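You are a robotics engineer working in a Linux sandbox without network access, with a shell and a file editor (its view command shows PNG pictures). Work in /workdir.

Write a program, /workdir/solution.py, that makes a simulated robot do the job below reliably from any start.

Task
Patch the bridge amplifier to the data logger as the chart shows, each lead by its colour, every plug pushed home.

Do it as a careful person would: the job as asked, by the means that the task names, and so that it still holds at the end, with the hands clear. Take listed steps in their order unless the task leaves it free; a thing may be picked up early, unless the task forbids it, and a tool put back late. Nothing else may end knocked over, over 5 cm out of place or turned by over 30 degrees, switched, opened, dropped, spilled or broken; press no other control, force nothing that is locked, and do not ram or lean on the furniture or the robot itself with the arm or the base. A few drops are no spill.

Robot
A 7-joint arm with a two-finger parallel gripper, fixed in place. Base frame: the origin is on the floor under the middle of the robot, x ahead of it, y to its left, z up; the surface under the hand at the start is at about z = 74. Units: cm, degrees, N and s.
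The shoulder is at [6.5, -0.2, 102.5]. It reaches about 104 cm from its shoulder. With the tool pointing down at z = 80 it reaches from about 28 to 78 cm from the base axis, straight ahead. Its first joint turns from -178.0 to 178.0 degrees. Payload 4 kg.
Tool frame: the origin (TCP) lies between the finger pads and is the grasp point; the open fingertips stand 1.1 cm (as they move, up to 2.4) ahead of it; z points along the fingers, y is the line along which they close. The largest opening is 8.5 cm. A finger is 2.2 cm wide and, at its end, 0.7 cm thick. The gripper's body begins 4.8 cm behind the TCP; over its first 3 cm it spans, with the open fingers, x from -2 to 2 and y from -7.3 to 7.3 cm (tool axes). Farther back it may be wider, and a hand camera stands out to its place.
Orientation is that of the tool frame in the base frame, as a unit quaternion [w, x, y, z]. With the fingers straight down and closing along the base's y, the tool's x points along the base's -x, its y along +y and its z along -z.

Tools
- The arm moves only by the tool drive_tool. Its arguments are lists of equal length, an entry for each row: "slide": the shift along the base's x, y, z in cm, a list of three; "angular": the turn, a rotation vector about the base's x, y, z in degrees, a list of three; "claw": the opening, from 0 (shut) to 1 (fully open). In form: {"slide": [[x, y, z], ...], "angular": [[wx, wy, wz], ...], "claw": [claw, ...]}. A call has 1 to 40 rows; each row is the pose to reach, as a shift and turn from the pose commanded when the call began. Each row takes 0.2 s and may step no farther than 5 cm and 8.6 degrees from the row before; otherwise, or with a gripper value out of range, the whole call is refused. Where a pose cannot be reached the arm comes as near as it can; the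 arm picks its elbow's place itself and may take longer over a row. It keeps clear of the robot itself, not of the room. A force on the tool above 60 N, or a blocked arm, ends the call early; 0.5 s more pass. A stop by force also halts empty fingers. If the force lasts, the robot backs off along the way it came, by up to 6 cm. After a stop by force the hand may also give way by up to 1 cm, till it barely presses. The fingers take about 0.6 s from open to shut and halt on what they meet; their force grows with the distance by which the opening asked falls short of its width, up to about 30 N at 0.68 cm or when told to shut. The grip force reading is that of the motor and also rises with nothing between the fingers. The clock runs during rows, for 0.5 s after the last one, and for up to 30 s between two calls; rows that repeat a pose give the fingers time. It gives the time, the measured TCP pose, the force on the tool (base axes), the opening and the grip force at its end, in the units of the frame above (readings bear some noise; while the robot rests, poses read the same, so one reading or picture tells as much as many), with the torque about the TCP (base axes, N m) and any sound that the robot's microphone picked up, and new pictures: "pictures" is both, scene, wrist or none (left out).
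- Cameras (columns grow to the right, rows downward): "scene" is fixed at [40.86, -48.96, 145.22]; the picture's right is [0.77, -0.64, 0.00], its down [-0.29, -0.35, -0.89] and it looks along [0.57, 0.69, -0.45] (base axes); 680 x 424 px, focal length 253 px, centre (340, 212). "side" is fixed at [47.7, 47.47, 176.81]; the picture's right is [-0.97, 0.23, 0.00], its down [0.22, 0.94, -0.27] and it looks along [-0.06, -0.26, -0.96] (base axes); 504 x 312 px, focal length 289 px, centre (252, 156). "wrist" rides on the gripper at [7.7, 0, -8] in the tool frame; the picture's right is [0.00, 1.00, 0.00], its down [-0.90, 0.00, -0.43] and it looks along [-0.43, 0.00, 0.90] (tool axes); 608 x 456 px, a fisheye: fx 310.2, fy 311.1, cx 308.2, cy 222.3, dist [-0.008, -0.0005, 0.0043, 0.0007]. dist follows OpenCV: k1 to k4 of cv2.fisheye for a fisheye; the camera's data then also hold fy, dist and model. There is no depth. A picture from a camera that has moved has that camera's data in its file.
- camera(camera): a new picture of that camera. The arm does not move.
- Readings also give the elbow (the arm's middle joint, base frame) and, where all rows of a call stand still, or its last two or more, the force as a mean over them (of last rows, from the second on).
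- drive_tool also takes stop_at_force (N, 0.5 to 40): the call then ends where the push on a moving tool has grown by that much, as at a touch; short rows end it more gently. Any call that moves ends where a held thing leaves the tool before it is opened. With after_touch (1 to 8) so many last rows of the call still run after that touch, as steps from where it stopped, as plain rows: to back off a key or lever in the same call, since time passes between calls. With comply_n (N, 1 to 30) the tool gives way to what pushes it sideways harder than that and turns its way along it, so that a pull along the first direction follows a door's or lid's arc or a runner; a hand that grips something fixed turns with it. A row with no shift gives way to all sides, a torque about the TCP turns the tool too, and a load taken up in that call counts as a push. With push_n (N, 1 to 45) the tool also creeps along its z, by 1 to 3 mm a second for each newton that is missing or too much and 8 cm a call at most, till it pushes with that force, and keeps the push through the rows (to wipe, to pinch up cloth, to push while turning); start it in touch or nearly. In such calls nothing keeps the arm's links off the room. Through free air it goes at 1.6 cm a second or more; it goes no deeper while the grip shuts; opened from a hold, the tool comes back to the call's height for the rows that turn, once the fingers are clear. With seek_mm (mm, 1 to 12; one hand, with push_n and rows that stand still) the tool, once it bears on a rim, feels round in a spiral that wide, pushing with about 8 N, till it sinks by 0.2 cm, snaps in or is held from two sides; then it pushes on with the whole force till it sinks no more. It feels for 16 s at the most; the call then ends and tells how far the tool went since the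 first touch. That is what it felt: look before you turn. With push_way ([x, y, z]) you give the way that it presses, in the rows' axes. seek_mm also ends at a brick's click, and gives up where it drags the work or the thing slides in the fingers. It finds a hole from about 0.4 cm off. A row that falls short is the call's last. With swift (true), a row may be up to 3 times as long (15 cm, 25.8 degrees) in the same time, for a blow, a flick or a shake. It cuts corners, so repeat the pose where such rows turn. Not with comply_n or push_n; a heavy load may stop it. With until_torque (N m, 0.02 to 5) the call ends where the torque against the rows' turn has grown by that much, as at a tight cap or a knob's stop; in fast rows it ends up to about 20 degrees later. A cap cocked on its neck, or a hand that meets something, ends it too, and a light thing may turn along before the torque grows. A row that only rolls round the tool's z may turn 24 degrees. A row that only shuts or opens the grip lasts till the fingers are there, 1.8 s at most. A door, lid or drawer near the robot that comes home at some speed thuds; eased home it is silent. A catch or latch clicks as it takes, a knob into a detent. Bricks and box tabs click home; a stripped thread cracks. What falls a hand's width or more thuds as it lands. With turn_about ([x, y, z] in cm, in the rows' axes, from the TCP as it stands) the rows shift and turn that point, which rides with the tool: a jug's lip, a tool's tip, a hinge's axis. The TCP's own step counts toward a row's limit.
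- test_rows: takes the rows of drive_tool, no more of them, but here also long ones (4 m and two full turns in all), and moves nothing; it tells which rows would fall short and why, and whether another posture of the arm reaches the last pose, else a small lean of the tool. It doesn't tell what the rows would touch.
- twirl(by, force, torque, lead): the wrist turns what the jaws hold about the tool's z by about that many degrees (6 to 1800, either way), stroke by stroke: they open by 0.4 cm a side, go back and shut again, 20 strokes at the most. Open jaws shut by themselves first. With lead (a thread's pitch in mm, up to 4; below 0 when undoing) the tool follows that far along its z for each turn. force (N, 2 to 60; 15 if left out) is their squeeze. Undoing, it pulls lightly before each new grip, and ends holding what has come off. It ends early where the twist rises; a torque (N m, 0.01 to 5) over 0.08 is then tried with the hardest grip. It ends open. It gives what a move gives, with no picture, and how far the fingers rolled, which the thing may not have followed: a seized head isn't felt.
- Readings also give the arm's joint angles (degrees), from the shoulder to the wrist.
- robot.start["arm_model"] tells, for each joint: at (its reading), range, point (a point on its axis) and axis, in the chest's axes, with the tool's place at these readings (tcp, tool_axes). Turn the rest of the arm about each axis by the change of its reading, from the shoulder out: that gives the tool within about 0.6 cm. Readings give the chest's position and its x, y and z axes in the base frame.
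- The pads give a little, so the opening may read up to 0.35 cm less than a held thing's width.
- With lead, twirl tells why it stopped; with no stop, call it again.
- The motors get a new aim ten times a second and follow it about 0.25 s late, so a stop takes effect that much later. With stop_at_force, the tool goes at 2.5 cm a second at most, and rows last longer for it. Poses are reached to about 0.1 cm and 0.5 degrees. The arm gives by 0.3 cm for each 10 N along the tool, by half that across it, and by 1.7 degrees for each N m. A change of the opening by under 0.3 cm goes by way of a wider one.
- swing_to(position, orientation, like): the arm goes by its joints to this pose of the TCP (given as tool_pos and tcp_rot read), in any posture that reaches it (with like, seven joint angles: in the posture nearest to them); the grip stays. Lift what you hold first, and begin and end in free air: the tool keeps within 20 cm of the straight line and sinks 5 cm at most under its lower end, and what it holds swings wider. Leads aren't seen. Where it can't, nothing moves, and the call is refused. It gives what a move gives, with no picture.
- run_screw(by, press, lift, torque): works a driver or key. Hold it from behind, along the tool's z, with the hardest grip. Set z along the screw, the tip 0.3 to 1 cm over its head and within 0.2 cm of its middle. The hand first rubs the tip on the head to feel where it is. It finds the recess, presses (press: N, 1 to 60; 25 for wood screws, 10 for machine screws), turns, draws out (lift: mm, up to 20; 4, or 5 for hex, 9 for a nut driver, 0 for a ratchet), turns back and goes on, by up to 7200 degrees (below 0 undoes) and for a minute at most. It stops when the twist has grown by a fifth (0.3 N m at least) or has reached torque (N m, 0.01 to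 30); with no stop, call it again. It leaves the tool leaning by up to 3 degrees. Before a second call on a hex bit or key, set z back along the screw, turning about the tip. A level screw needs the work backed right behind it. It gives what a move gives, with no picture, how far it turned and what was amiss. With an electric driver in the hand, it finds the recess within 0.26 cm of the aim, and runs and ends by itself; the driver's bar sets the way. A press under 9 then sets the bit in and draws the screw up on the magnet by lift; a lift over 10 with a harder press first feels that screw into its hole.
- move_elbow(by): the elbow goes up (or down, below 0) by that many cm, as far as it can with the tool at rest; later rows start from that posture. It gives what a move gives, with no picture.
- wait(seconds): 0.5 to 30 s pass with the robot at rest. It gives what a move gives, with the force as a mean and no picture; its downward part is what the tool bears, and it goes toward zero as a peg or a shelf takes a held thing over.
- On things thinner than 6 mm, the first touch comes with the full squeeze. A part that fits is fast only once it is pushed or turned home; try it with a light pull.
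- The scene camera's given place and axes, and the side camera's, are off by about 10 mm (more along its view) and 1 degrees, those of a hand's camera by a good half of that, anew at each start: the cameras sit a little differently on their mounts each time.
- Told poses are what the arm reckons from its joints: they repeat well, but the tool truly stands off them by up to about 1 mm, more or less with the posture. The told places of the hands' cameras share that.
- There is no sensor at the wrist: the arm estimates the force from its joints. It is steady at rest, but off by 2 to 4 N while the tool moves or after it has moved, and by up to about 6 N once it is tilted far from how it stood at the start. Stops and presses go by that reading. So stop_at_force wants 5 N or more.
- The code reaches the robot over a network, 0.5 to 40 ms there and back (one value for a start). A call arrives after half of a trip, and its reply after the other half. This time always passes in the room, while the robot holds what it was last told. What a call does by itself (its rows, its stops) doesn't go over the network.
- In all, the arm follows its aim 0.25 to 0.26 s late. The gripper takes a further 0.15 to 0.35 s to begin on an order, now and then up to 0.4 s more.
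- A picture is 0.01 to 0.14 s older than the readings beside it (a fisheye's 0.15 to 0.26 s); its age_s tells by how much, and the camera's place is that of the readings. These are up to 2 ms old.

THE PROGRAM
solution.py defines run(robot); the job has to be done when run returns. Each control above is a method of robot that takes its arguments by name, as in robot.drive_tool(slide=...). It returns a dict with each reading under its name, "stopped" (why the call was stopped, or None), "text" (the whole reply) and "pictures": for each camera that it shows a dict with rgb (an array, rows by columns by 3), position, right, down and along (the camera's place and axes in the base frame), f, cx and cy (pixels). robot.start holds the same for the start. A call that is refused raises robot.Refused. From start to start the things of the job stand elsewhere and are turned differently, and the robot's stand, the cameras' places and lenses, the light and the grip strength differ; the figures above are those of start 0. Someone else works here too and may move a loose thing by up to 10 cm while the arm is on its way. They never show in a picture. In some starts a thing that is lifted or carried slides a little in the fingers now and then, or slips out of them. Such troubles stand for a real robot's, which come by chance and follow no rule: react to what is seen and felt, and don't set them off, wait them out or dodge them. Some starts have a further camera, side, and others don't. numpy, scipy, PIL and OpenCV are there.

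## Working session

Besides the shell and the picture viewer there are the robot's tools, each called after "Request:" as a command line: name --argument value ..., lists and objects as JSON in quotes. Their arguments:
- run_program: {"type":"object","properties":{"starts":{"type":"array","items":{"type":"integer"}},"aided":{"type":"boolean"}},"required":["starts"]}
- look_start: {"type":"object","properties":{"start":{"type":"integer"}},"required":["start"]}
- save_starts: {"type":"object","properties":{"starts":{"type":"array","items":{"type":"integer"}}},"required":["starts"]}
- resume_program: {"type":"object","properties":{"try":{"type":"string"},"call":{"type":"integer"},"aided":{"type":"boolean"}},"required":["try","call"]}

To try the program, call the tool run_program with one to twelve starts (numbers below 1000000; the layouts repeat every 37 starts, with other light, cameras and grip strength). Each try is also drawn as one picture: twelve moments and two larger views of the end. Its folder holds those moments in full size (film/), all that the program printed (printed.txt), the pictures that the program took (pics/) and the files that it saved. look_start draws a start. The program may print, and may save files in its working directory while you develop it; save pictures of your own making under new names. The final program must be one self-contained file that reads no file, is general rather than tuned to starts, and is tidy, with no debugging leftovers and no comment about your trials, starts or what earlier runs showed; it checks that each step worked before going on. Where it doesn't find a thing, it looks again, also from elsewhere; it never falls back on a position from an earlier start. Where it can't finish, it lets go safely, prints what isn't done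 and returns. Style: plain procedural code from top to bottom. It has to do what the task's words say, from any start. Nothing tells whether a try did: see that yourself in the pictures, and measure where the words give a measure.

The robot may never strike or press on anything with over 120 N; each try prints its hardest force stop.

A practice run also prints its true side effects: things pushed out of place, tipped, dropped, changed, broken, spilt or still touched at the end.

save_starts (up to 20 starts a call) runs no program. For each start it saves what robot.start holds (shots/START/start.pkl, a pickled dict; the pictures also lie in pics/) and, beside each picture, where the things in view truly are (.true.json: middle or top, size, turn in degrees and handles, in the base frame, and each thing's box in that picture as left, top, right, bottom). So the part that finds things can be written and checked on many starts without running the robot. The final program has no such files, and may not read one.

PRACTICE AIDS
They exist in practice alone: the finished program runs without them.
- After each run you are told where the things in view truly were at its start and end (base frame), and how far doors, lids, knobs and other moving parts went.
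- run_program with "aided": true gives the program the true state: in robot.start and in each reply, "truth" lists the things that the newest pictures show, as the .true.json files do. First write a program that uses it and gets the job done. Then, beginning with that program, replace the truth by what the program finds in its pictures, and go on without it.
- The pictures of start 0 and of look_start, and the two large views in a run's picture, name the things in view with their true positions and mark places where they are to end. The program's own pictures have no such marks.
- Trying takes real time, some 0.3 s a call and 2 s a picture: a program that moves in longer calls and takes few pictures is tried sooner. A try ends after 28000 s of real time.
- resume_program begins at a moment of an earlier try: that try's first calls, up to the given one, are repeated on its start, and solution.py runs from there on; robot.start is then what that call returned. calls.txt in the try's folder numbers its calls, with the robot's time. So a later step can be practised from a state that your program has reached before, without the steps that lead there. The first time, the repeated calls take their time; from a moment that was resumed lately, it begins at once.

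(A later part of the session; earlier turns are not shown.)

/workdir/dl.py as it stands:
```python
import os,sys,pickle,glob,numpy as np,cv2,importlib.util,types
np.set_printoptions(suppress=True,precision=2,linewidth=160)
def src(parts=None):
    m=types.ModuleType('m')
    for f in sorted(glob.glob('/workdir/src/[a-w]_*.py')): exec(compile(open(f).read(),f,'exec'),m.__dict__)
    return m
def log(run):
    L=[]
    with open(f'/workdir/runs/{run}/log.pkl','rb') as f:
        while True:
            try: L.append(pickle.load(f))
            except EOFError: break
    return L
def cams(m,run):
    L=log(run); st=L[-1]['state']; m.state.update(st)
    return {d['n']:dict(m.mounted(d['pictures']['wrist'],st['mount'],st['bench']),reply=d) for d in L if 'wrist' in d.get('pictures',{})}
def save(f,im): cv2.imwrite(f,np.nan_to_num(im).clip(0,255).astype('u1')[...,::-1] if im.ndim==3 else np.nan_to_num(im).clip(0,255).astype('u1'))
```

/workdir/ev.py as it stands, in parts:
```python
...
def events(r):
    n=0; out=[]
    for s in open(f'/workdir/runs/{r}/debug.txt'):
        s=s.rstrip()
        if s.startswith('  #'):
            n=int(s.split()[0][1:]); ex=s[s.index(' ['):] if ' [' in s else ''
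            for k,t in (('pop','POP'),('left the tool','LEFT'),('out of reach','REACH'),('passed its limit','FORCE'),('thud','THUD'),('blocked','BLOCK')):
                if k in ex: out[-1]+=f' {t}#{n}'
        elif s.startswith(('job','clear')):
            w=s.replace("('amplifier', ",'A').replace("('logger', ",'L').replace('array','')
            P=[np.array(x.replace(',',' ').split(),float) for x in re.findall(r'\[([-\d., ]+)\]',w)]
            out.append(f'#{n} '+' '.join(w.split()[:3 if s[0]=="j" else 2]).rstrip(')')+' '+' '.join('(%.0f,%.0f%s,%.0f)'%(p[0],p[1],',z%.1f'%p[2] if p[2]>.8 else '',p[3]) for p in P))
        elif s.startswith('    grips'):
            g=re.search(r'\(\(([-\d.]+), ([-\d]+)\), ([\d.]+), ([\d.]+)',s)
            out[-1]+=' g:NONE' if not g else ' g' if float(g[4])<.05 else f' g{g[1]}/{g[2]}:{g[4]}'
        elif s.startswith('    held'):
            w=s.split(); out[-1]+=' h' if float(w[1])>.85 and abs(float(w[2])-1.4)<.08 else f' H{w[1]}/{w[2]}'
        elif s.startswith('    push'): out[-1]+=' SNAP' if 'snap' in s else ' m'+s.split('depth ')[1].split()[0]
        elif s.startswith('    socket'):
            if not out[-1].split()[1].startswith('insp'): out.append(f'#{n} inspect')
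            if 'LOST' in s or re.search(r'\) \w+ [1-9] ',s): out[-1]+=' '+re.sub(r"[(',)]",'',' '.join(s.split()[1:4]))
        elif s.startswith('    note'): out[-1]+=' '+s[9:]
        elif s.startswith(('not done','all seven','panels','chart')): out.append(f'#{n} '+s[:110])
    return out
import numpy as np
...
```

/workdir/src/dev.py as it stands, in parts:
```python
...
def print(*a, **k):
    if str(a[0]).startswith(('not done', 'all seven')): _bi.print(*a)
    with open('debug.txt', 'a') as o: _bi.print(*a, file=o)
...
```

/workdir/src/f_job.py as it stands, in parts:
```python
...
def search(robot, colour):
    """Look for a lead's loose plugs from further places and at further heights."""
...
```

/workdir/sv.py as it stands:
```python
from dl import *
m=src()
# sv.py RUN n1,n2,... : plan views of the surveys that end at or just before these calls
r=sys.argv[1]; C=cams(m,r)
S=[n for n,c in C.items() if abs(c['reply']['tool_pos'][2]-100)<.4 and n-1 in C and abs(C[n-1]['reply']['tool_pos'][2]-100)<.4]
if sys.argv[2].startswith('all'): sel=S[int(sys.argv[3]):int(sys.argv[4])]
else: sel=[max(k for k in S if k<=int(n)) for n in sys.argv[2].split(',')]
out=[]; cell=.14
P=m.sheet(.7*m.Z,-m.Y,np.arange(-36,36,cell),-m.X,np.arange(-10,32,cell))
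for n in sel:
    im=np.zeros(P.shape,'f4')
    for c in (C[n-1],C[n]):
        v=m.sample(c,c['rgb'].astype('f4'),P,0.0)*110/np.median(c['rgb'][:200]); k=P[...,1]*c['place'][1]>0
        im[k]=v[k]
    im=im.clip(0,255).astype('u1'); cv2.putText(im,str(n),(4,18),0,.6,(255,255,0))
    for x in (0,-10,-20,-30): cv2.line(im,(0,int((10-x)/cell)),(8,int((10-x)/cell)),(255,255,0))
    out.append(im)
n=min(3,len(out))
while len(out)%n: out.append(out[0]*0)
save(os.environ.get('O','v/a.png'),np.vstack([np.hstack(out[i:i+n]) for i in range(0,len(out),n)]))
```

Request:
run_program --starts '[3,4,6,7,8,9,10,11,13,17,19,20]' --aided true

```text
start 3: the program ran to its end; ended at 2037 s after 803 calls; force stops 0; side effects: patch white lead a on the floor; patch white lead b on the floor; picture: runs/012_start3/film.png
truly, at the start (base frame, cm): red lead middle [25.3, 61.6, 74.3]; red plug middle [26.2, 72.0, 74.7], turned 138.0 degrees; red plug middle [29.6, 68.9, 74.7], turned 138.0 degrees; green lead middle [39.9, 30.8, 74.3]; green plug middle [44.8, 39.7, 74.7], turned 138.0 degrees; green plug middle [48.2, 36.6, 74.7], turned 138.0 degrees; blue lead middle [12.6, 57.3, 74.3]; blue plug middle [20.0, 64.3, 74.7], turned 120.0 degrees; blue plug middle [22.3, 60.4, 74.7], turned 120.0 degrees; yellow lead middle [31.8, 36.1, 74.5]; yellow plug middle [38.2, 44.1, 74.7], turned 131.0 degrees; yellow plug middle [41.0, 40.6, 74.7], turned 129.0 degrees; white lead middle [56.8, 26.8, 74.3]; white plug middle [62.9, 35.1, 74.7], turned 126.0 degrees; white plug middle [65.7, 31.4, 74.7], turned 126.0 degrees; orange lead middle [31.9, 42.8, 74.3]
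truly, at the end (base frame, cm): red lead middle [36.7, 51.3, 79.7]; red plug middle [45.9, 56.7, 84.2], turned 134.0 degrees; red plug middle [35.6, 59.3, 77.4], turned 136.0 degrees; green lead middle [38.7, 51.9, 80.0]; green plug middle [38.6, 55.8, 77.5], turned 135.0 degrees; green plug middle [39.5, 63.1, 84.2], turned 138.0 degrees; blue lead middle [44.9, 45.3, 78.1]; blue plug middle [52.4, 50.2, 84.2], turned 135.0 degrees; blue plug middle [42.0, 52.8, 77.4], turned 134.0 degrees; yellow lead middle [18.2, 55.2, 74.3]; yellow plug middle [28.1, 64.1, 74.7], turned 115.0 degrees; yellow plug middle [24.3, 43.2, 74.7], turned 37.0 degrees; white lead middle [27.4, 11.2, 0.4]; white plug middle [27.8, 23.3, 0.7], turned 23.0 degrees; white plug middle [16.4, 14.6, 0.7], turned 50.0 degrees; orange lead middle [42.0, 44.4, 80.4]
not done: yellow in amplifier socket 4, yellow in logger socket 2, white in amplifier socket 5, white in logger socket 7, black in logger socket 6

start 4: the program ran to its end; ended at 1643 s after 641 calls; force stops 1, the hardest at 60 N; side effects: none; picture: runs/012_start4/film.png
truly, at the start (base frame, cm): red lead middle [29.6, 55.6, 74.3]; red plug middle [32.7, 65.3, 74.7], turned 150.0 degrees; red plug middle [36.6, 63.0, 74.7], turned 149.0 degrees; green lead middle [43.5, 19.7, 74.3]; green plug middle [47.3, 29.2, 74.7], turned 145.0 degrees; green plug middle [51.1, 26.5, 74.7], turned 145.0 degrees; blue lead middle [28.4, 48.9, 74.5]; blue plug middle [36.5, 54.9, 74.7], turned 119.0 degrees; blue plug middle [37.9, 52.1, 74.7], turned 120.0 degrees; yellow lead middle [46.3, 32.6, 74.3]; yellow plug middle [55.6, 34.9, 74.7], turned 101.0 degrees; yellow plug middle [56.5, 30.4, 74.7],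 turned 101.0 degrees; white lead middle [54.2, 13.5, 74.3]; white plug middle [63.5, 17.6, 74.7], turned 101.0 degrees; white plug middle [64.4, 13.0, 74.7], turned 101.0 degrees; orange lead middle [34.4, 35.0, 74.3]
truly, at the end (base frame, cm): red lead middle [42.6, 44.0, 81.4]; red plug middle [53.0, 49.6, 84.2], turned 135.0 degrees; red plug middle [42.6, 52.2, 77.4], turned 135.0 degrees; green lead middle [39.8, 47.9, 79.1]; green plug middle [45.9, 49.0, 77.4], turned 135.0 degrees; green plug middle [46.5, 56.1, 84.2], turned 136.0 degrees; blue lead middle [49.8, 37.1, 80.7]; blue plug middle [59.5, 43.1, 84.2], turned 135.0 degrees; blue plug middle [49.1, 45.7, 77.4], turned 135.0 degrees; yellow lead middle [38.9, 31.5, 75.6]; yellow plug middle [52.4, 42.5, 77.4], turned 135.0 degrees; yellow plug middle [29.4, 20.6, 68.9], turned -11.0 degrees; white lead middle [59.5, 28.8, 74.6]; white plug middle [69.2, 33.5, 74.7], turned -44.0 degrees; white plug middle [64.5, 29.3, 75.1], turned -122.0 degrees; orange lead middle [50.2, 36.6, 78.4]
not done: yellow in logger socket 2, white in amplifier socket 5, white in logger socket 7, black in logger socket 6

start 6: the program ran to its end; ended at 1952 s after 770 calls; force stops 0; side effects: none; picture: runs/012_start6/film.png
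truly, at the start (base frame, cm): red lead middle [19.8, 53.3, 74.3]; red plug middle [23.8, 62.6, 74.7], turned 143.0 degrees; red plug middle [27.5, 59.9, 74.7], turned 143.0 degrees; green lead middle [32.6, 25.6, 74.5]; green plug middle [39.4, 33.2, 74.7], turned 124.0 degrees; green plug middle [42.0, 29.4, 74.7], turned 126.0 degrees; blue lead middle [8.7, 51.2, 74.3]; blue plug middle [13.1, 60.4, 74.7], turned 142.0 degrees; blue plug middle [16.7, 57.5, 74.7], turned 142.0 degrees; yellow lead middle [28.7, 32.7, 74.3]; yellow plug middle [34.0, 41.4, 74.7], turned 136.0 degrees; yellow plug middle [37.3, 38.2, 74.7], turned 136.0 degrees; white lead middle [52.6, 25.7, 74.3]; white plug middle [61.8, 30.1, 74.7], turned 102.0 degrees; white plug middle [62.8, 25.6, 74.7], turned 102.0 degrees; orange lead middle [22.8, 37.0, 74.3]
truly, at the end (base frame, cm): red lead middle [34.8, 47.9, 78.1]; red plug middle [42.4, 53.1, 84.1], turned 137.0 degrees; red plug middle [32.0, 55.8, 77.4], turned 135.0 degrees; green lead middle [32.6, 50.9, 80.0]; green plug middle [35.9, 59.7, 84.3], turned -33.0 degrees; green plug middle [35.3, 52.5, 77.5], turned 135.0 degrees; blue lead middle [40.9, 41.2, 78.3]; blue plug middle [48.9, 46.6, 84.1], turned 135.0 degrees; blue plug middle [38.5, 49.3, 77.4], turned 135.0 degrees; yellow lead middle [34.2, 46.9, 77.6]; yellow plug middle [39.2, 56.4, 84.2], turned 136.0 degrees; yellow plug middle [41.7, 46.0, 77.4], turned 134.0 degrees; white lead middle [45.4, 34.3, 78.6]; white plug middle [45.0, 42.8, 77.4], turned 135.0 degrees; white plug middle [55.4, 40.1, 84.2], turned 135.0 degrees; orange lead middle [40.4, 40.1, 81.5]
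not done: black in amplifier socket 7, black in logger socket 6

start 7: the program ran to its end; ended at 923 s after 388 calls; force stops 0; side effects: none; picture: runs/012_start7/film.png
truly, at the start (base frame, cm): red lead middle [17.4, 49.4, 74.3]; red plug middle [23.0, 57.9, 74.7], turned 133.0 degrees; red plug middle [26.2, 54.6, 74.7], turned 133.0 degrees; green lead middle [25.7, 28.0, 74.3]; green plug middle [32.4, 35.6, 74.7], turned 125.0 degrees; green plug middle [35.1, 31.9, 74.7], turned 125.0 degrees; blue lead middle [4.2, 54.3, 74.3]; blue plug middle [12.5, 60.1, 74.7], turned 112.0 degrees; blue plug middle [14.2, 55.8, 74.7], turned 112.0 degrees; yellow lead middle [36.2, 30.0, 74.6]; yellow plug middle [39.0, 39.4, 74.7], turned 156.0 degrees; yellow plug middle [43.2, 37.5, 74.7], turned 156.0 degrees; white lead middle [62.6, 17.3, 74.3]; white plug middle [62.6, 27.4, 74.7], turned 167.0 degrees; white plug middle [67.0, 26.4, 74.7], turned 167.0 degrees; orange lead middle [26.6, 37.6, 74.3]
truly, at the end (base frame, cm): red lead middle [32.2, 47.4, 81.2]; red plug middle [42.4, 53.2, 84.2], turned 135.0 degrees; red plug middle [32.0, 55.8, 77.4], turned 135.0 degrees; green lead middle [33.6, 48.7, 79.4]; green plug middle [35.3, 52.5, 77.4], turned 135.0 degrees; green plug middle [35.9, 59.7, 84.2], turned 135.0 degrees; blue lead middle [39.4, 40.7, 80.4]; blue plug middle [48.9, 46.6, 84.2], turned 135.0 degrees; blue plug middle [38.5, 49.3, 77.4], turned 135.0 degrees; yellow lead middle [33.7, 47.3, 78.8]; yellow plug middle [41.8, 46.0, 77.3], turned 134.0 degrees; yellow plug middle [39.2, 56.3, 84.1], turned 138.0 degrees; white lead middle [45.8, 33.7, 79.0]; white plug middle [45.0, 42.7, 77.4], turned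 135.0 degrees; white plug middle [55.4, 40.1, 84.2], turned 135.0 degrees; orange lead middle [39.6, 40.5, 78.2]
all seven leads are patched

start 8: the program ran to its end; ended at 1143 s after 479 calls; force stops 0; side effects: none; picture: runs/012_start8/film.png
truly, at the start (base frame, cm): red lead middle [11.4, 50.7, 74.3]; red plug middle [17.0, 59.2, 74.7], turned 134.0 degrees; red plug middle [20.1, 55.8, 74.7], turned 134.0 degrees; green lead middle [28.6, 30.2, 74.3]; green plug middle [35.6, 37.6, 74.7], turned 123.0 degrees; green plug middle [38.2, 33.8, 74.7], turned 124.0 degrees; blue lead middle [3.9, 61.8, 74.3]; blue plug middle [12.6, 67.1, 74.7], turned 109.0 degrees; blue plug middle [14.0, 62.7, 74.7], turned 109.0 degrees; yellow lead middle [24.2, 39.4, 74.3]; yellow plug middle [30.9, 47.1, 74.7], turned 126.0 degrees; yellow plug middle [33.6, 43.3, 74.7], turned 126.0 degrees; white lead middle [45.4, 13.4, 74.3]; white plug middle [48.4, 23.1, 74.7], turned 150.0 degrees; white plug middle [52.4, 20.8, 74.7], turned 150.0 degrees; orange lead middle [15.3, 41.3, 74.3]
truly, at the end (base frame, cm): red lead middle [31.4, 51.5, 78.3]; red plug middle [38.9, 56.7, 84.2], turned 135.0 degrees; red plug middle [28.5, 59.3, 77.4], turned 136.0 degrees; green lead middle [32.5, 54.6, 81.0]; green plug middle [31.7, 56.1, 77.4], turned -45.0 degrees; green plug middle [32.3, 63.1, 84.3], turned 137.0 degrees; blue lead middle [36.1, 44.2, 80.8]; blue plug middle [45.3, 50.2, 84.3], turned 135.0 degrees; blue plug middle [35.0, 52.8, 77.4], turned 136.0 degrees; yellow lead middle [28.9, 50.4, 80.2]; yellow plug middle [35.6, 60.0, 84.2], turned 134.0 degrees; yellow plug middle [38.1, 49.5, 77.4], turned 133.0 degrees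; white lead middle [42.1, 37.3, 79.2]; white plug middle [41.5, 46.3, 77.4], turned 135.0 degrees; white plug middle [51.9, 43.7, 84.2], turned 135.0 degrees; orange lead middle [36.0, 43.8, 78.3]
all seven leads are patched

start 9: the program ran to its end; ended at 762 s after 321 calls; force stops 0; side effects: none; picture: runs/012_start9/film.png
truly, at the start (base frame, cm): red lead middle [20.0, 48.8, 74.3]; red plug middle [26.0, 57.1, 74.7], turned 131.0 degrees; red plug middle [29.0, 53.6, 74.7], turned 131.0 degrees; green lead middle [37.7, 12.5, 74.4]; green plug middle [42.2, 21.7, 74.7], turned 139.0 degrees; green plug middle [46.0, 18.5, 74.7], turned 140.0 degrees; blue lead middle [13.4, 40.4, 74.4]; blue plug middle [19.6, 48.5, 74.7], turned 130.0 degrees; blue plug middle [22.5, 45.0, 74.7], turned 130.0 degrees; yellow lead middle [38.5, 22.6, 74.3]; yellow plug middle [39.3, 32.7, 74.7], turned 162.0 degrees; yellow plug middle [43.7, 31.2, 74.7], turned 163.0 degrees; white lead middle [64.6, 9.9, 74.3]; white plug middle [64.6, 20.1, 74.7], turned 166.0 degrees; white plug middle [69.1, 19.0, 74.7], turned 167.0 degrees; orange lead middle [22.4, 33.0, 74.3]
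truly, at the end (base frame, cm): red lead middle [35.1, 37.0, 80.9]; red plug middle [45.9, 42.6, 84.2], turned 135.0 degrees; red plug middle [35.5, 45.2, 77.4], turned 135.0 degrees; green lead middle [32.7, 41.6, 78.5]; green plug middle [38.8, 41.9, 77.4], turned 135.0 degrees; green plug middle [39.4, 49.0, 84.2], turned 136.0 degrees; blue lead middle [43.1, 29.9, 79.3]; blue plug middle [52.4, 36.0, 84.2], turned 134.0 degrees; blue plug middle [42.1, 38.7, 77.4], turned 135.0 degrees; yellow lead middle [37.1, 37.5, 79.0]; yellow plug middle [45.3, 35.4, 77.4], turned 134.0 degrees; yellow plug middle [42.7, 45.8, 84.2], turned 136.0 degrees; white lead middle [49.1, 23.1, 79.3]; white plug middle [48.5, 32.2, 77.4], turned 135.0 degrees; white plug middle [58.9, 29.5, 84.2], turned 135.0 degrees; orange lead middle [42.8, 29.6, 79.1]
all seven leads are patched

start 10: the program ran to its end; ended at 918 s after 382 calls; force stops 0; side effects: none; picture: runs/012_start10/film.png
truly, at the start (base frame, cm): red lead middle [15.1, 28.0, 74.3]; red plug middle [20.1, 36.8, 74.7], turned 137.0 degrees; red plug middle [23.5, 33.7, 74.7], turned 138.0 degrees; green lead middle [36.0, 19.1, 74.3]; green plug middle [39.8, 28.6, 74.7], turned 145.0 degrees; green plug middle [43.6, 26.0, 74.7], turned 145.0 degrees; blue lead middle [18.2, 56.7, 74.3]; blue plug middle [27.3, 61.5, 74.7], turned 105.0 degrees; blue plug middle [28.4, 57.0, 74.7], turned 105.0 degrees; yellow lead middle [29.6, 27.9, 74.3]; yellow plug middle [35.6, 36.1, 74.7], turned 131.0 degrees; yellow plug middle [38.6, 32.7, 74.7], turned 131.0 degrees; white lead middle [48.1, 8.5, 74.5]; white plug middle [56.3, 14.4, 74.7], turned 113.0 degrees; white plug middle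 [58.3, 10.3, 74.7], turned 112.0 degrees; orange lead middle [15.9, 44.2, 74.3]
truly, at the end (base frame, cm): red lead middle [32.7, 39.7, 79.0]; red plug middle [32.0, 48.7, 77.4], turned 135.0 degrees; red plug middle [42.4, 46.0, 84.1], turned 137.0 degrees; green lead middle [28.3, 43.9, 81.7]; green plug middle [35.2, 45.5, 77.4], turned 135.0 degrees; green plug middle [35.9, 52.6, 84.2], turned 135.0 degrees; blue lead middle [40.3, 33.7, 79.3]; blue plug middle [48.9, 39.5, 84.1], turned 137.0 degrees; blue plug middle [38.5, 42.2, 77.4], turned 135.0 degrees; yellow lead middle [33.2, 39.7, 78.8]; yellow plug middle [39.1, 49.3, 84.2], turned 136.0 degrees; yellow plug middle [41.8, 38.9, 77.4], turned 135.0 degrees; white lead middle [45.7, 27.1, 79.6]; white plug middle [45.0, 35.7, 77.4], turned 135.0 degrees; white plug middle [55.4, 33.1, 84.2], turned 134.0 degrees; orange lead middle [39.5, 33.0, 79.4]
all seven leads are patched

start 11: the program ran to its end; ended at 923 s after 384 calls; force stops 0; side effects: none; picture: runs/012_start11/film.png
truly, at the start (base frame, cm): red lead middle [20.3, 42.9, 74.3]; red plug middle [28.5, 48.9, 74.7], turned 113.0 degrees; red plug middle [30.3, 44.7, 74.7], turned 113.0 degrees; green lead middle [38.9, 18.2, 74.3]; green plug middle [44.9, 26.4, 74.7], turned 131.0 degrees; green plug middle [47.9, 22.9, 74.7], turned 131.0 degrees; blue lead middle [12.3, 41.7, 74.5]; blue plug middle [16.5, 51.0, 74.7], turned 142.0 degrees; blue plug middle [20.1, 48.1, 74.7], turned 142.0 degrees; yellow lead middle [34.2, 27.2, 74.3]; yellow plug middle [41.2, 34.7, 74.7], turned 124.0 degrees; yellow plug middle [43.7, 30.9, 74.7], turned 124.0 degrees; white lead middle [60.1, 4.8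, 74.3]; white plug middle [64.1, 14.2, 74.7], turned 143.0 degrees; white plug middle [67.8, 11.4, 74.7], turned 143.0 degrees; orange lead middle [23.0, 26.1, 74.3]
truly, at the end (base frame, cm): red lead middle [35.9, 36.6, 80.3]; red plug middle [45.9, 42.5, 84.2], turned 135.0 degrees; red plug middle [35.5, 45.2, 77.4], turned 135.0 degrees; green lead middle [34.3, 43.3, 78.4]; green plug middle [38.8, 41.8, 77.4], turned 137.0 degrees; green plug middle [39.4, 49.0, 84.2], turned 135.0 degrees; blue lead middle [43.6, 30.3, 79.8]; blue plug middle [52.4, 36.1, 84.2], turned 134.0 degrees; blue plug middle [42.1, 38.6, 77.4], turned 135.0 degrees; yellow lead middle [36.2, 35.8, 80.2]; yellow plug middle [42.7, 45.8, 84.2], turned 136.0 degrees; yellow plug middle [45.3, 35.4, 77.4], turned 135.0 degrees; white lead middle [49.1, 23.2, 80.0]; white plug middle [48.6, 32.1, 77.4], turned 135.0 degrees; white plug middle [58.9, 29.5, 84.2], turned 134.0 degrees; orange lead middle [43.6, 29.6, 80.8]
all seven leads are patched

start 13: the program ran to its end; ended at 979 s after 412 calls; force stops 0; side effects: none; picture: runs/012_start13/film.png
truly, at the start (base frame, cm): red lead middle [17.3, 38.9, 74.3]; red plug middle [22.5, 47.6, 74.7], turned 136.0 degrees; red plug middle [25.8, 44.4, 74.7], turned 136.0 degrees; green lead middle [39.5, 27.9, 74.3]; green plug middle [47.1, 34.6, 74.7], turned 118.0 degrees; green plug middle [49.4, 30.6, 74.7], turned 118.0 degrees; blue lead middle [18.1, 52.0, 74.3]; blue plug middle [27.2, 56.5, 74.7], turned 104.0 degrees; blue plug middle [28.3, 52.1, 74.7], turned 104.0 degrees; yellow lead middle [32.4, 26.8, 74.5]; yellow plug middle [36.3, 36.2, 74.7], turned 144.0 degrees; yellow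 plug middle [40.1, 33.5, 74.7], turned 144.0 degrees; white lead middle [55.6, 20.0, 74.3]; white plug middle [61.6, 28.6, 74.7], turned 108.0 degrees; white plug middle [63.1, 24.2, 74.7], turned 109.0 degrees; orange lead middle [27.4, 41.6, 74.3]
truly, at the end (base frame, cm): red lead middle [36.2, 44.5, 80.6]; red plug middle [45.9, 49.6, 84.3], turned 136.0 degrees; red plug middle [35.5, 52.2, 77.4], turned 135.0 degrees; green lead middle [33.0, 47.7, 78.9]; green plug middle [38.8, 49.0, 77.4], turned 135.0 degrees; green plug middle [39.4, 56.1, 84.2], turned 136.0 degrees; blue lead middle [43.0, 37.9, 79.0]; blue plug middle [52.4, 43.1, 84.2], turned 134.0 degrees; blue plug middle [42.1, 45.7, 77.4], turned 135.0 degrees; yellow lead middle [36.5, 43.8, 78.1]; yellow plug middle [42.6, 52.9, 84.1], turned 133.0 degrees; yellow plug middle [45.3, 42.5, 77.4], turned 135.0 degrees; white lead middle [51.5, 30.0, 78.9]; white plug middle [48.6, 39.2, 77.4], turned 135.0 degrees; white plug middle [58.9, 36.6, 84.2], turned 135.0 degrees; orange lead middle [42.7, 37.3, 78.7]
all seven leads are patched

start 17: the program ran to its end; ended at 923 s after 386 calls; force stops 0; side effects: none; picture: runs/012_start17/film.png
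truly, at the start (base frame, cm): red lead middle [24.8, 31.5, 74.2]; red plug middle [30.0, 40.2, 74.7], turned 136.0 degrees; red plug middle [33.3, 37.0, 74.7], turned 136.0 degrees; green lead middle [42.0, 26.8, 74.3]; green plug middle [47.0, 35.7, 74.7], turned 139.0 degrees; green plug middle [49.7, 33.1, 74.7], turned 141.0 degrees; blue lead middle [19.2, 56.5, 74.3]; blue plug middle [24.2, 65.4, 74.7], turned 137.0 degrees; blue plug middle [27.6, 62.2, 74.7], turned 137.0 degrees; yellow lead middle [39.9, 34.8, 74.3]; yellow plug middle [42.9, 44.5, 74.7], turned 150.0 degrees; yellow plug middle [46.9, 42.2, 74.7], turned 150.0 degrees; white lead middle [64.4, 15.6, 74.3]; white plug middle [68.5, 24.9, 74.7], turned 143.0 degrees; white plug middle [72.2, 22.1, 74.7], turned 143.0 degrees; orange lead middle [29.9, 47.0, 74.3]
truly, at the end (base frame, cm): red lead middle [39.0, 47.0, 80.1]; red plug middle [39.1, 55.8, 77.4], turned 135.0 degrees; red plug middle [49.5, 53.1, 84.2], turned 135.0 degrees; green lead middle [36.1, 52.0, 78.8]; green plug middle [42.3, 52.5, 77.4], turned 135.0 degrees; green plug middle [43.0, 59.6, 84.2], turned 136.0 degrees; blue lead middle [47.0, 40.6, 79.9]; blue plug middle [56.0, 46.6, 84.2], turned 135.0 degrees; blue plug middle [45.6, 49.2, 77.4], turned 135.0 degrees; yellow lead middle [39.9, 46.7, 79.0]; yellow plug middle [46.2, 56.4, 84.2], turned 136.0 degrees; yellow plug middle [48.8, 46.0, 77.4], turned 135.0 degrees; white lead middle [52.8, 33.8, 79.1]; white plug middle [52.1, 42.8, 77.4], turned 135.0 degrees; white plug middle [62.5, 40.1, 84.2], turned 135.0 degrees; orange lead middle [49.6, 38.3, 78.1]
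all seven leads are patched

start 19: the program ran to its end; ended at 2099 s after 857 calls; force stops 0; side effects: none; picture: runs/012_start19/film.png
truly, at the start (base frame, cm): red lead middle [28.5, 15.4, 74.3]; red plug middle [38.2, 18.6, 74.7], turned 95.0 degrees; red plug middle [38.6, 14.1, 74.7], turned 95.0 degrees; green lead middle [36.7, -10.0, 74.3]; green plug middle [46.5, -7.3, 74.7], turned 92.0 degrees; green plug middle [46.7, -11.9, 74.7], turned 92.0 degrees; blue lead middle [31.1, 28.0, 74.3]; blue plug middle [41.0, 30.0, 74.7], turned 88.0 degrees; blue plug middle [40.9, 25.4, 74.7], turned 88.0 degrees; yellow lead middle [34.1, 0.6, 74.3]; yellow plug middle [44.2, 1.7, 74.7], turned 83.0 degrees; yellow plug middle [43.7, -2.8, 74.7], turned 83.0 degrees; white lead middle [32.3, -34.6, 74.3]; white plug middle [41.7, -30.7, 74.7], turned 99.0 degrees; white plug middle [42.4, -35.3, 74.7], turned 99.0 degrees; orange lead middle [39.4, 12.2, 74.3]
truly, at the end (base frame, cm): red lead middle [46.0, 5.5, 79.7]; red plug middle [52.1, 11.8, 77.4], turned 91.0 degrees; red plug middle [57.5, 2.7, 84.2], turned 87.0 degrees; green lead middle [47.1, 11.2, 78.6]; green plug middle [52.1, 7.2, 77.4], turned 90.0 degrees; green plug middle [57.4, 11.8, 84.1], turned 91.0 degrees; blue lead middle [47.0, -3.8, 79.7]; blue plug middle [52.0, 2.6, 77.4], turned 90.0 degrees; blue plug middle [57.5, -6.6, 84.3], turned 89.0 degrees; yellow lead middle [44.6, -0.7, 78.7]; yellow plug middle [52.3, -1.0, 75.4], turned 57.0 degrees; yellow plug middle [52.1, -2.0, 77.4], turned -90.0 degrees; white lead middle [42.0, -3.5, 75.9]; white plug middle [51.2, 1.1, 74.7], turned 77.0 degrees; white plug middle [52.1, -6.6,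 77.4], turned 90.0 degrees; orange lead middle [47.0, -3.9, 78.8]
not done: yellow in logger socket 2, white in logger socket 7

start 20: the program ran to its end; ended at 890 s after 371 calls; force stops 0; side effects: none; picture: runs/012_start20/film.png
truly, at the start (base frame, cm): red lead middle [29.9, 45.9, 74.3]; red plug middle [35.0, 54.6, 74.7], turned 136.0 degrees; red plug middle [38.4, 51.5, 74.7], turned 137.0 degrees; green lead middle [41.9, 23.0, 74.3]; green plug middle [49.6, 29.6, 74.7], turned 118.0 degrees; green plug middle [51.7, 25.5, 74.7], turned 118.0 degrees; blue lead middle [22.2, 51.0, 74.3]; blue plug middle [26.8, 60.0, 74.7], turned 140.0 degrees; blue plug middle [30.3, 57.0, 74.7], turned 140.0 degrees; yellow lead middle [40.4, 32.6, 74.3]; yellow plug middle [47.3, 40.1, 74.7], turned 123.0 degrees; yellow plug middle [49.8, 36.3, 74.7], turned 123.0 degrees; white lead middle [61.1, 17.6, 74.3]; white plug middle [68.1, 25.4, 74.7], turned 105.0 degrees; white plug middle [69.2, 21.0, 74.7], turned 105.0 degrees; orange lead middle [30.3, 31.7, 74.3]
truly, at the end (base frame, cm): red lead middle [42.7, 44.1, 81.4]; red plug middle [53.0, 49.6, 84.2], turned 135.0 degrees; red plug middle [42.6, 52.2, 77.4], turned 135.0 degrees; green lead middle [40.3, 49.9, 78.3]; green plug middle [45.9, 49.0, 77.4], turned 135.0 degrees; green plug middle [46.5, 56.1, 84.2], turned 135.0 degrees; blue lead middle [50.3, 37.1, 80.3]; blue plug middle [59.5, 43.1, 84.2], turned 135.0 degrees; blue plug middle [49.1, 45.7, 77.4], turned 135.0 degrees; yellow lead middle [43.9, 41.7, 81.1]; yellow plug middle [49.8, 52.8, 84.1], turned -42.0 degrees; yellow plug middle [52.3, 42.4, 77.4], turned 134.0 degrees; white lead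 middle [58.5, 30.0, 78.9]; white plug middle [55.6, 39.2, 77.4], turned 135.0 degrees; white plug middle [66.0, 36.6, 84.2], turned 135.0 degrees; orange lead middle [50.2, 37.1, 78.0]
all seven leads are patched
```

```bash
cd /workdir && python - <<'EOF'
s=open('ev.py').read()
s=s.replace("if 'LOST' in s or re.search(r'\\) \\w+ [1-9] ',s)","if re.search(r'\\) \\w+ [1-9] ',s)")
s=s.replace("        elif s.startswith('    note'): out[-1]+=' '+s[9:]","        elif s.startswith('    note'):\n            w=s[9:]\n            if not (w[0]=='a' and w[-1]!='?' and -.05<float(w[1:])<.7): out[-1]+=' '+w")
s=s.replace("float(w[1])>.85","float(w[1])>.75")
open('ev.py','w').write(s)
EOF
python ev.py 012_start3,012_start4,012_start6 60 430 | cut -c1-170
```

```text
== 012_start3
#72 clear orange (-13,9,-6) g
#86 clear green (-12,-5,-7) g-0.2/-12:0.12
#95 clear green (-12,-5,-6) g1.5/0:0.37
#112 job green A1 (-15,0,12) (-14,-12,-20) g h h SNAP
#128 job green L0 (-15,-9,-76) g1.5/0:0.46 h h SNAP
#145 job yellow A3 (-17,5,z1.3,107) gone
#150 job white A4 (1,-23,z1.2,-9) (0,-27,z1.0,-9) g-0.8/0:0.1 h a0.40? H0.62/1.4 SNAP
#167 job white L6 (-12,-24,-72) g1.5/0:0.35 a0.20? h a-0.10 h SNAP
#184 job blue A2 (-10,24,-15) (-9,28,-15) g-0.8/0:0.14 h h SNAP
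#201 job blue L4 (-14,18,68) POP#206 tow [-16.  23.   0.] h SNAP
#215 job blue L4 (-22,19,104) g-1.6/0:0.3 h h SNAP
#232 job red A0 (1,25,4) (1,29,6) g-0.2/0:0.08 h h SNAP
#248 job red L2 (-14,23,56) g-1.6/0:0.31 h h SNAP
#268 job yellow A3 (-16,4,z1.1,-88) (-16,10,z1.9,90) gone
#276 job yellow A3 (-16,4,z1.2,-88) gone
#284 job black A6 (-13,-17,20) g
#296 job yellow A3 (-13,-2,-66) gone
#304 job black A6 (-13,-17,20) g-1.6/12:0.34
#319 job yellow A3 (-16,7,z1.3,103) gone
#327 job black A6 (-13,-17,20) g-2.8/-12:0.43 a0.70 h h SNAP
#350 job black L5 (-15,-1,82) POP#355 tow [-16. -27.   0.] POP#356 h SNAP
#366 inspect amplifier 4 white
#371 job white A4 (-29,-13,-90) gone
#379 job white A4 (-29,1,90) gone
#387 job white A4 (-8,-12,z2.3,136) gone
#395 job white A4 (-29,12,-91) gone
#400 job white A4 (-26,33,-180) gone
#411 job black L5 (-15,-0,82) g-2.8/-12:2.25
#423 job white A4 (3,18,z2.5,-166) gone
== 012_start4
#60 clear orange (-12,15,-4) g0.5/0:0.2
#77 job green A1 (-21,-4,49) (-14,-10,21) g-0.8/0:0.1 a0.70 h h SNAP
#94 job green L0 (-17,-8,-82) g1.5/0:0.52 h h SNAP
#111 job yellow A3 (-15,-2,-10) (-14,-4,-1) g2.8/0:1.07 a-1.60?
#126 job yellow A3 (-17,-13,-11) (-18,-16,-3) g h h SNAP
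#142 job yellow L1 (-6,-11,-36) POP#147 tow [-15.  18.   0.] h SNAP
#159 job yellow L1 (-31,1,-172) gone
#167 job yellow L1 (-22,3,17) gone
#172 job yellow L1 (-28,1,-158) gone
#180 job yellow L1 (-24,3,-164) gone
#188 job yellow L1 (-30,1,z4.0,-173) gone
#193 job orange A5 (-18,8,-32) (-15,12,-29) g h h SNAP
#209 job orange L3 (-13,8,66) g-2.8/0:0.48 h h SNAP
#229 job yellow L1 (-29,1,z7.5,-174) gone
#234 job black A6 (2,-22,-11) (1,-26,-10) g-0.2/12:0.13
#243 job white A4 (-11,-26,-34) (-14,-29,-34) g1.5/0:0.42 a-0.10 h h SNAP
#262 job white L6 (-16,-20,-80) g-2.8/0:0.52 h h SNAP
#279 job blue A2 (-18,15,-30) (-13,21,-19) g h h SNAP
#295 job blue L4 (-11,20,61) POP#300 tow [-16.  19.   0.] h SNAP
#309 job blue L4 (-23,19,108) g-0.2/0:0.21 h h SNAP
#325 job red A0 (2,26,15) (0,30,15) g-0.2/0:0.05 h h SNAP
#341 job red L2 (-11,30,66) g-2.8/0:0.49 h h SNAP
#358 job yellow L1 (-13,2,z2.3,-29) gone
#363 job black A6 (2,-27,-10) (2,-22,-11) g-0.2/12:1.32
#372 job black A6 (2,-27,-9) (2,-22,-10) g-2.8/0:0.51 h h SNAP
#392 job black L5 (-29,-0,z7.5,63) POP#397 tow [-16. -27.   0.] POP#398 h SNAP
#408 inspect amplifier 4 white logger 6 white
#419 job black L5 
== 012_start6
#70 clear green (-11,-4,0) g
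#84 clear green (-12,-11,4) g
#98 clear orange (-13,14,-0) g
#114 job green A1 (-14,-5,12) (-16,-15,-8) g-0.2/0:0.11
#123 job white A4 (2,-25,z0.9,-32) (-1,-29,-32) g h h SNAP
#139 job white L6 (-10,-18,z1.1,-41) g h h SNAP
#155 job blue A2 (-11,26,7) (-12,30,6) g h h SNAP
#171 job blue L4 (-17,23,86) POP#176 tow [-14.  20.   0.] h SNAP
#185 job blue L4 (-21,21,98) g-0.2/0:0.26 h h SNAP
#201 job red A0 (-2,20,9) (-3,24,8) g-0.2/-12:0.12 h h SNAP
#217 job red L2 (-6,22,24) g h h SNAP
#233 job orange A5 (-15,6,-16) (-16,15,9) g h h SNAP
#249 job orange L3 (-17,7,86) g1.5/0:0.55 h h SNAP
#266 job black A6 (-16,-12,8) (-17,-9,-0) g
#280 job black A6 (-16,-9,-27) (-15,5,27) g-1.6/-12:0.6 H0/0.68
#296 job yellow A3 (-14,-2,-16) (-26,6,150) gone
#301 job yellow A3 (-14,-1,-24) (-14,-2,-16) g-2.8/-12:1.67
#310 job green A1 (-10,-4,2) (-15,-18,-70) g-4.0/-12:1.06
#319 job black A6 (-14,-16,-26) (-16,3,49) g-4.0/0:0.69 THUD#327 H0/0.44
#335 job green A1 (-14,-13,-38) (-11,-5,-5) g-0.8/12:0.29
#344 job yellow A3 (-14,-2,-16) (-14,-0,-31) g-2.8/12:0.9 h h SNAP
#361 job yellow L1 (-3,5,4) POP#366 tow [-16.  17.   0.] POP#367 h m0.50 m0.65 m0.03 m0.67 SNAP
#385 inspect amplifier 5 orange logger 3 orange
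#387 job yellow L1 (-24,16,113) g-1.6/0:0.34 h a-0.05 h SNAP
#404 job orange A5 (-12,-2,z1.0,147) (-14,1,176) g2.8/0:0.73
#421 job orange A5 (-16,-2,167) (-18,6,z0.9,102) g1.5/0:0.88 a0.75 a0.80 h h SNAP
```

```bash
cd /workdir && python ev.py 012_start3 0 60 | cut -c1-150; python sv.py 012_start3 16,30,44,58,72,86,112,145,268
```

```text
== 012_start3
#11 panels: 57 sightings of sockets, error 0.21 px
#12 chart: red 1 to 3, green 2 to 1, blue 3 to 5, yellow 4 to 2, white 5 to 7, orange 6 to 4, black 7 to 6
#16 clear green (-9,-11,2) g
#30 clear yellow (-10,0,-10) g
#44 clear orange (-6,6,24) g
#58 clear black (-12,-16,-12) g
```

View /workdir/v/a.png

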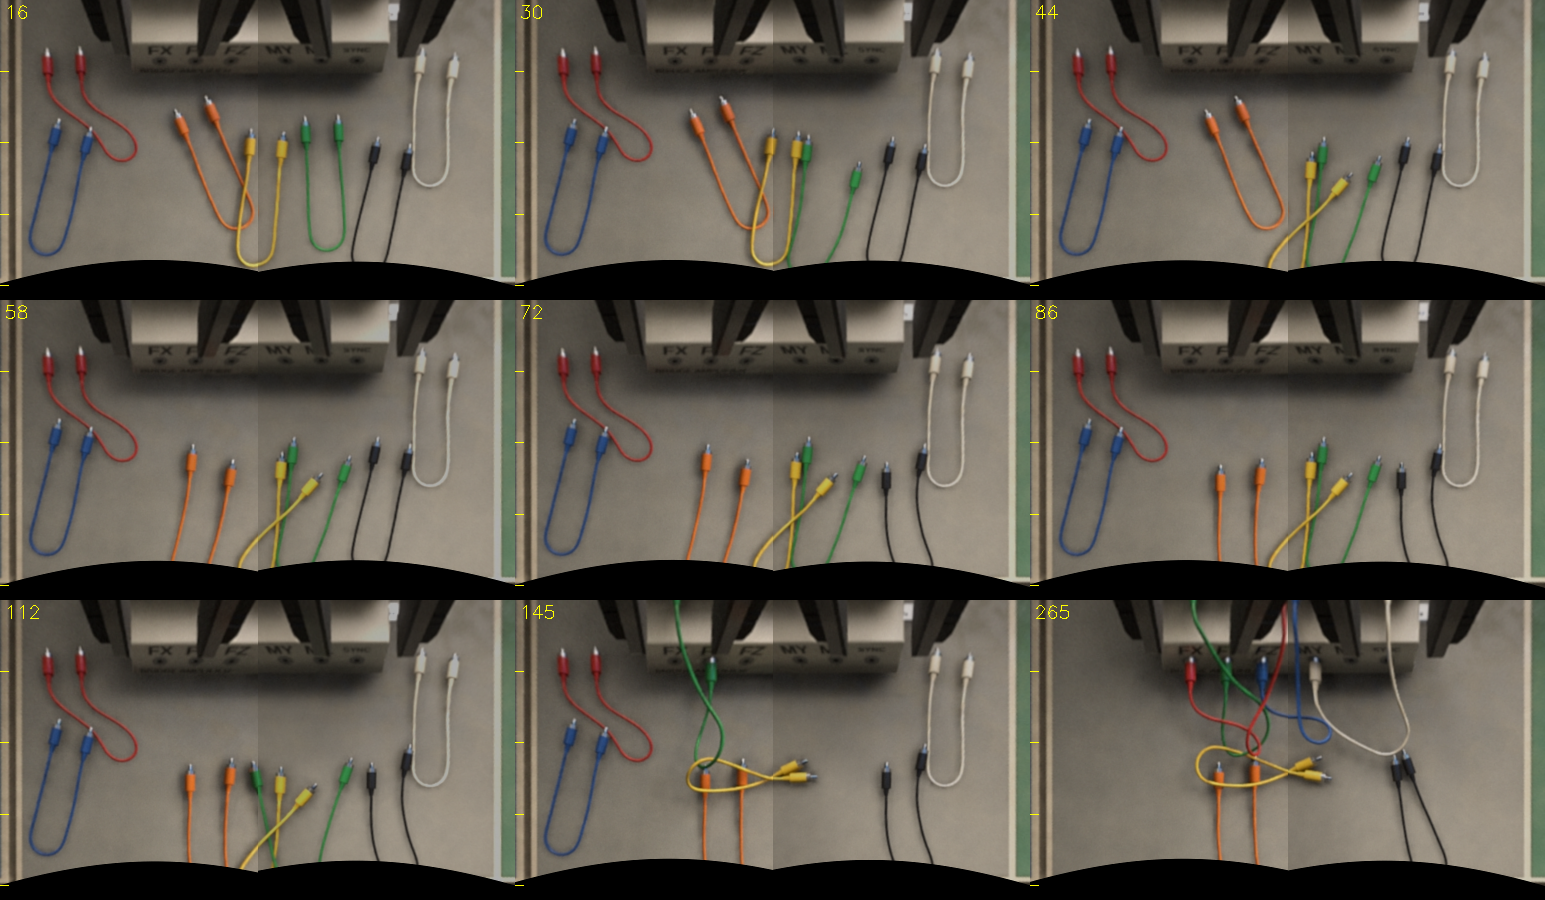

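```bash
cd /workdir && python ev.py 012_start19 10 470 | cut -c1-150; python ev.py 012_start6 430 560 | cut -c1-150; python sv.py 012_start6 114,123,266,280,296,319,335,361,387
```

```text
== 012_start19
#13 clear orange (-7,17,5) g
#27 clear green (-7,-10,2) g
#41 clear black (-10,-15,15) g
#55 clear yellow (-10,4,4) g
#71 job green A1 (-14,-6,-12) (-15,-10,-10) g h h SNAP
#87 job green L0 (-17,-4,-88) g1.5/0:0.38 h h SNAP
#104 job yellow A3 (-13,-0,6) (-15,5,9) g
#118 job yellow A3 (-14,0,-21) (-17,18,23) g h h SNAP
#134 job yellow L1 (-17,17,z1.2,84) g1.5/0:0.77 h h m0.40 SNAP
#154 job orange A5 (-19,9,76) (-15,14,z1.4,33) gone
#159 job white A4 (-12,-29,9) (-16,-34,15) g h h SNAP
#175 job white L6 (-15,-23,-80) g1.5/0:0.52 h a0.70? h SNAP
#192 job blue A2 (-13,27,-1) (-13,32,-2) g h h SNAP
#208 job blue L4 (-21,22,96) g1.5/0:0.42 h h SNAP
#225 job orange A5 (-14,14,z1.3,33) g-1.6/-12:0.96 a1.05 h h m-0.04 SNAP
#247 job orange L3 (-5,-3,-167) g-0.8/-24:2.05
#256 job orange L3 (-5,-3,-165) g-0.8/-24:3.13 POP#262 a0.95 a0.95 h POP#266 a1.00 H0.61/1.36
#276 inspect amplifier 4 white logger 4 blue
#278 job blue L4 (-6,1,31) g-2.8/-12:0.71 h h SNAP
#295 job orange L3 (-15,-2,54) g-2.8/0:0.47 h h SNAP
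#312 job white A4 (-2,-3,z0.9,33) g-3.4/0:3.39 H0/0.24 POP#321
#329 inspect amplifier 2 blue logger 4 blue logger 3 orange
#331 job white A4 (-3,-3,z1.3,45) g-3.4/-24:6.63
#340 job orange L3 (-10,-10,z1.5,-14) g-0.8/0:0.31 H0/1.24
#356 job orange L3 (-15,-10,49) g-0.2/0:0.12 h h SNAP
#375 job white A4 (-29,13,90) gone
#380 job white A4 (-7,-16,z7.6,-166) gone
#385 job white A4 (-5,-15,z7.6,33) gone
#390 job white A4 (-11,-11,z3.6,62) gone
#395 job black A6 (-13,-15,25) g-2.8/0:0.85 h h SNAP
#421 job black L5 (-0,-22,-4) g-0.2/0:0.1
#439 job black L5 (-1,-22,-4) g-1.6/-12:0.35
#451 job black L5 (-0,-21,3) POP#456 tow [-16. -27.   0.] POP#457 h SNAP
#467 inspect logger 6 white
== 012_start6
#440 job orange L3 (-9,-3,z1.2,36) g-2.8/-12:0.92 a0.80 a0.90 h a0.85 h SNAP
#466 job black A6 
#468 job green A1 (-13,-10,-110) g4.2/12:1.04 h a-0.10 h SNAP
#485 job green L0 (-10,-7,z2.2,-115) g2.8/0:1.83
#494 job green L0 (-10,-7,z2.2,-116) g1.5/-12:2.35 a-1.10 h
#510 job green L0 (-15,-10,-11) g-0.2/12:0.17 h h SNAP
#529 job black A6 (-15,-2,z1.2,-131) g2.8/-24:0.87
#543 job black A6 (-15,-3,z1.1,-136) gone
#557 job black A6 (-10,4,z1.2,64) gone
```

View /workdir/v/a.png

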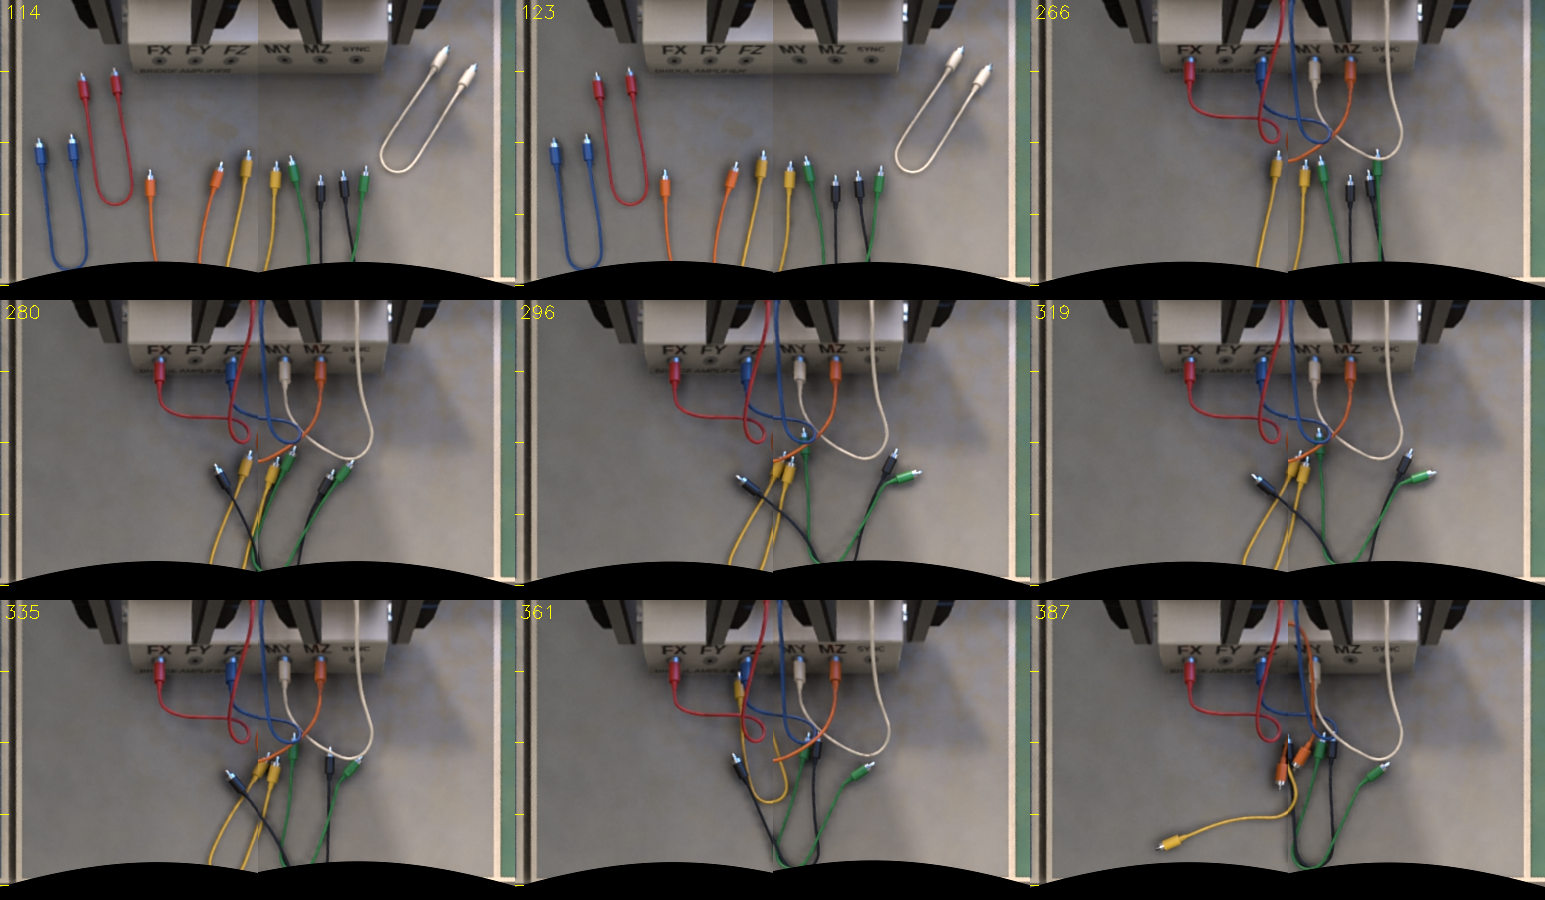

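```bash
cd /workdir && cat > ft.py <<'EOF'
import sys,re,glob
# failed takes
for r in sorted(glob.glob(f'runs/{sys.argv[1]}_*')):
    L=open(r+'/debug.txt').read().split('\n'); tot=0
    for i,s in enumerate(L):
        if s.startswith('    grips') and '((' in s:
            g=re.search(r'\(\(([-\d.]+), ([-\d]+)\), ([\d.]+), ([\d.]+)',s); tot+=1
            seg=[]
            for t in L[i+1:]:
                if t.startswith(('job','clear','    order','    grips')): break
                if t.startswith('  #'): seg.append(t)
            W=[float(re.search(r' w (\S+)',t)[1]) for t in seg[:5]]
            if any(1.3<w<1.48 for w in W[3:]): continue
            if float(g[4])>float(sys.argv[2]): continue
            p=[re.search(r'pos (\S+) (\S+) (\S+) .* F (\S+) (\S+) (\S+)',t) for t in seg[:4]]
            st=[k for k,t in enumerate(seg[:5]) if 'stopped' in t]
            print(r[9:],seg[0].split()[0],g.groups(),'z',[x[3] for x in p[1:]],'Fz',[x[6] for x in p[1:3]],'w',W[2:],'stop',st)
EOF
python ft.py 012 0.8
```

```text
start19 #344 ('-0.8', '0', '2.1', '0.31') z ['5.60', '3.14', '3.18'] Fz ['1.5', '2.2'] w [2.08, 2.08, 1.24] stop []
start19 #425 ('-0.2', '0', '2.1', '0.1') z ['5.05', '3.74', '19.09'] Fz ['0.7', '0.0'] w [2.12, 2.12, 2.84] stop [2]
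start19 #443 ('-1.6', '-12', '2.1', '0.35') z ['5.05', '3.40', '19.05'] Fz ['1.1', '0.5'] w [2.12, 2.12, 2.84] stop [2]
start3 #90 ('-0.2', '-12', '2.8', '0.12') z ['5.13', '3.31', '19.11'] Fz ['-0.2', '-1.0'] w [2.84, 2.84, 2.84] stop [2]
start3 #288 ('-0.2', '0', '2.1', '0.04') z ['5.08', '3.76', '18.97'] Fz ['-0.5', '0.5'] w [2.16, 2.16, 2.84] stop [2]
start3 #308 ('-1.6', '12', '2.1', '0.34') z ['5.16', '3.74', '19.02'] Fz ['-0.5', '0.3'] w [2.16, 2.16, 2.76] stop [2]
start3 #564 ('-0.8', '0', '2.1', '0.1') z ['5.07', '2.56', '2.55'] Fz ['-0.5', '-0.6'] w [2.16, 2.16, 0.76] stop []
start4 #64 ('0.5', '0', '2.1', '0.2') z ['5.10', '2.64', '2.66'] Fz ['0.8', '0.6'] w [2.11, 2.11, 1.96] stop []
start4 #238 ('-0.2', '12', '2.1', '0.13') z ['5.02', '4.13', '19.09'] Fz ['1.5', '-0.2'] w [2.11, 2.16, 2.84] stop [2]
start6 #118 ('-0.2', '0', '2.1', '0.11') z ['5.10', '3.01', '19.07'] Fz ['0.9', '1.7'] w [2.12, 2.12, 2.84] stop [2]
start6 #284 ('-1.6', '-12', '2.1', '0.6') z ['5.14', '2.64', '2.62'] Fz ['0.9', '2.4'] w [2.12, 2.12, 0.68] stop []
start6 #323 ('-4.0', '0', '1.5', '0.69') z ['5.09', '2.57', '2.59'] Fz ['1.7', '0.7'] w [1.48, 2.07, 0.44] stop []
start6 #339 ('-0.8', '12', '2.1', '0.29') z ['5.03', '3.01', '19.00'] Fz ['1.2', '0.5'] w [2.16, 2.16, 2.84] stop [2]
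start6 #408 ('2.8', '0', '1.0', '0.73') z ['16.44', '5.13', '2.62'] Fz ['2.0', '0.9'] w [1.04, 1.04, 2.16] stop []
start8 #318 ('0.5', '24', '2.1', '0.59') z ['5.02', '3.64', '18.94'] Fz ['0.3', '0.9'] w [2.08, 2.08, 2.76] stop [2]
start9 #80 ('-0.2', '0', '2.1', '0.08') z ['5.12', '3.00', '19.00'] Fz ['1.1', '1.6'] w [2.12, 2.12, 2.8] stop [2]
```

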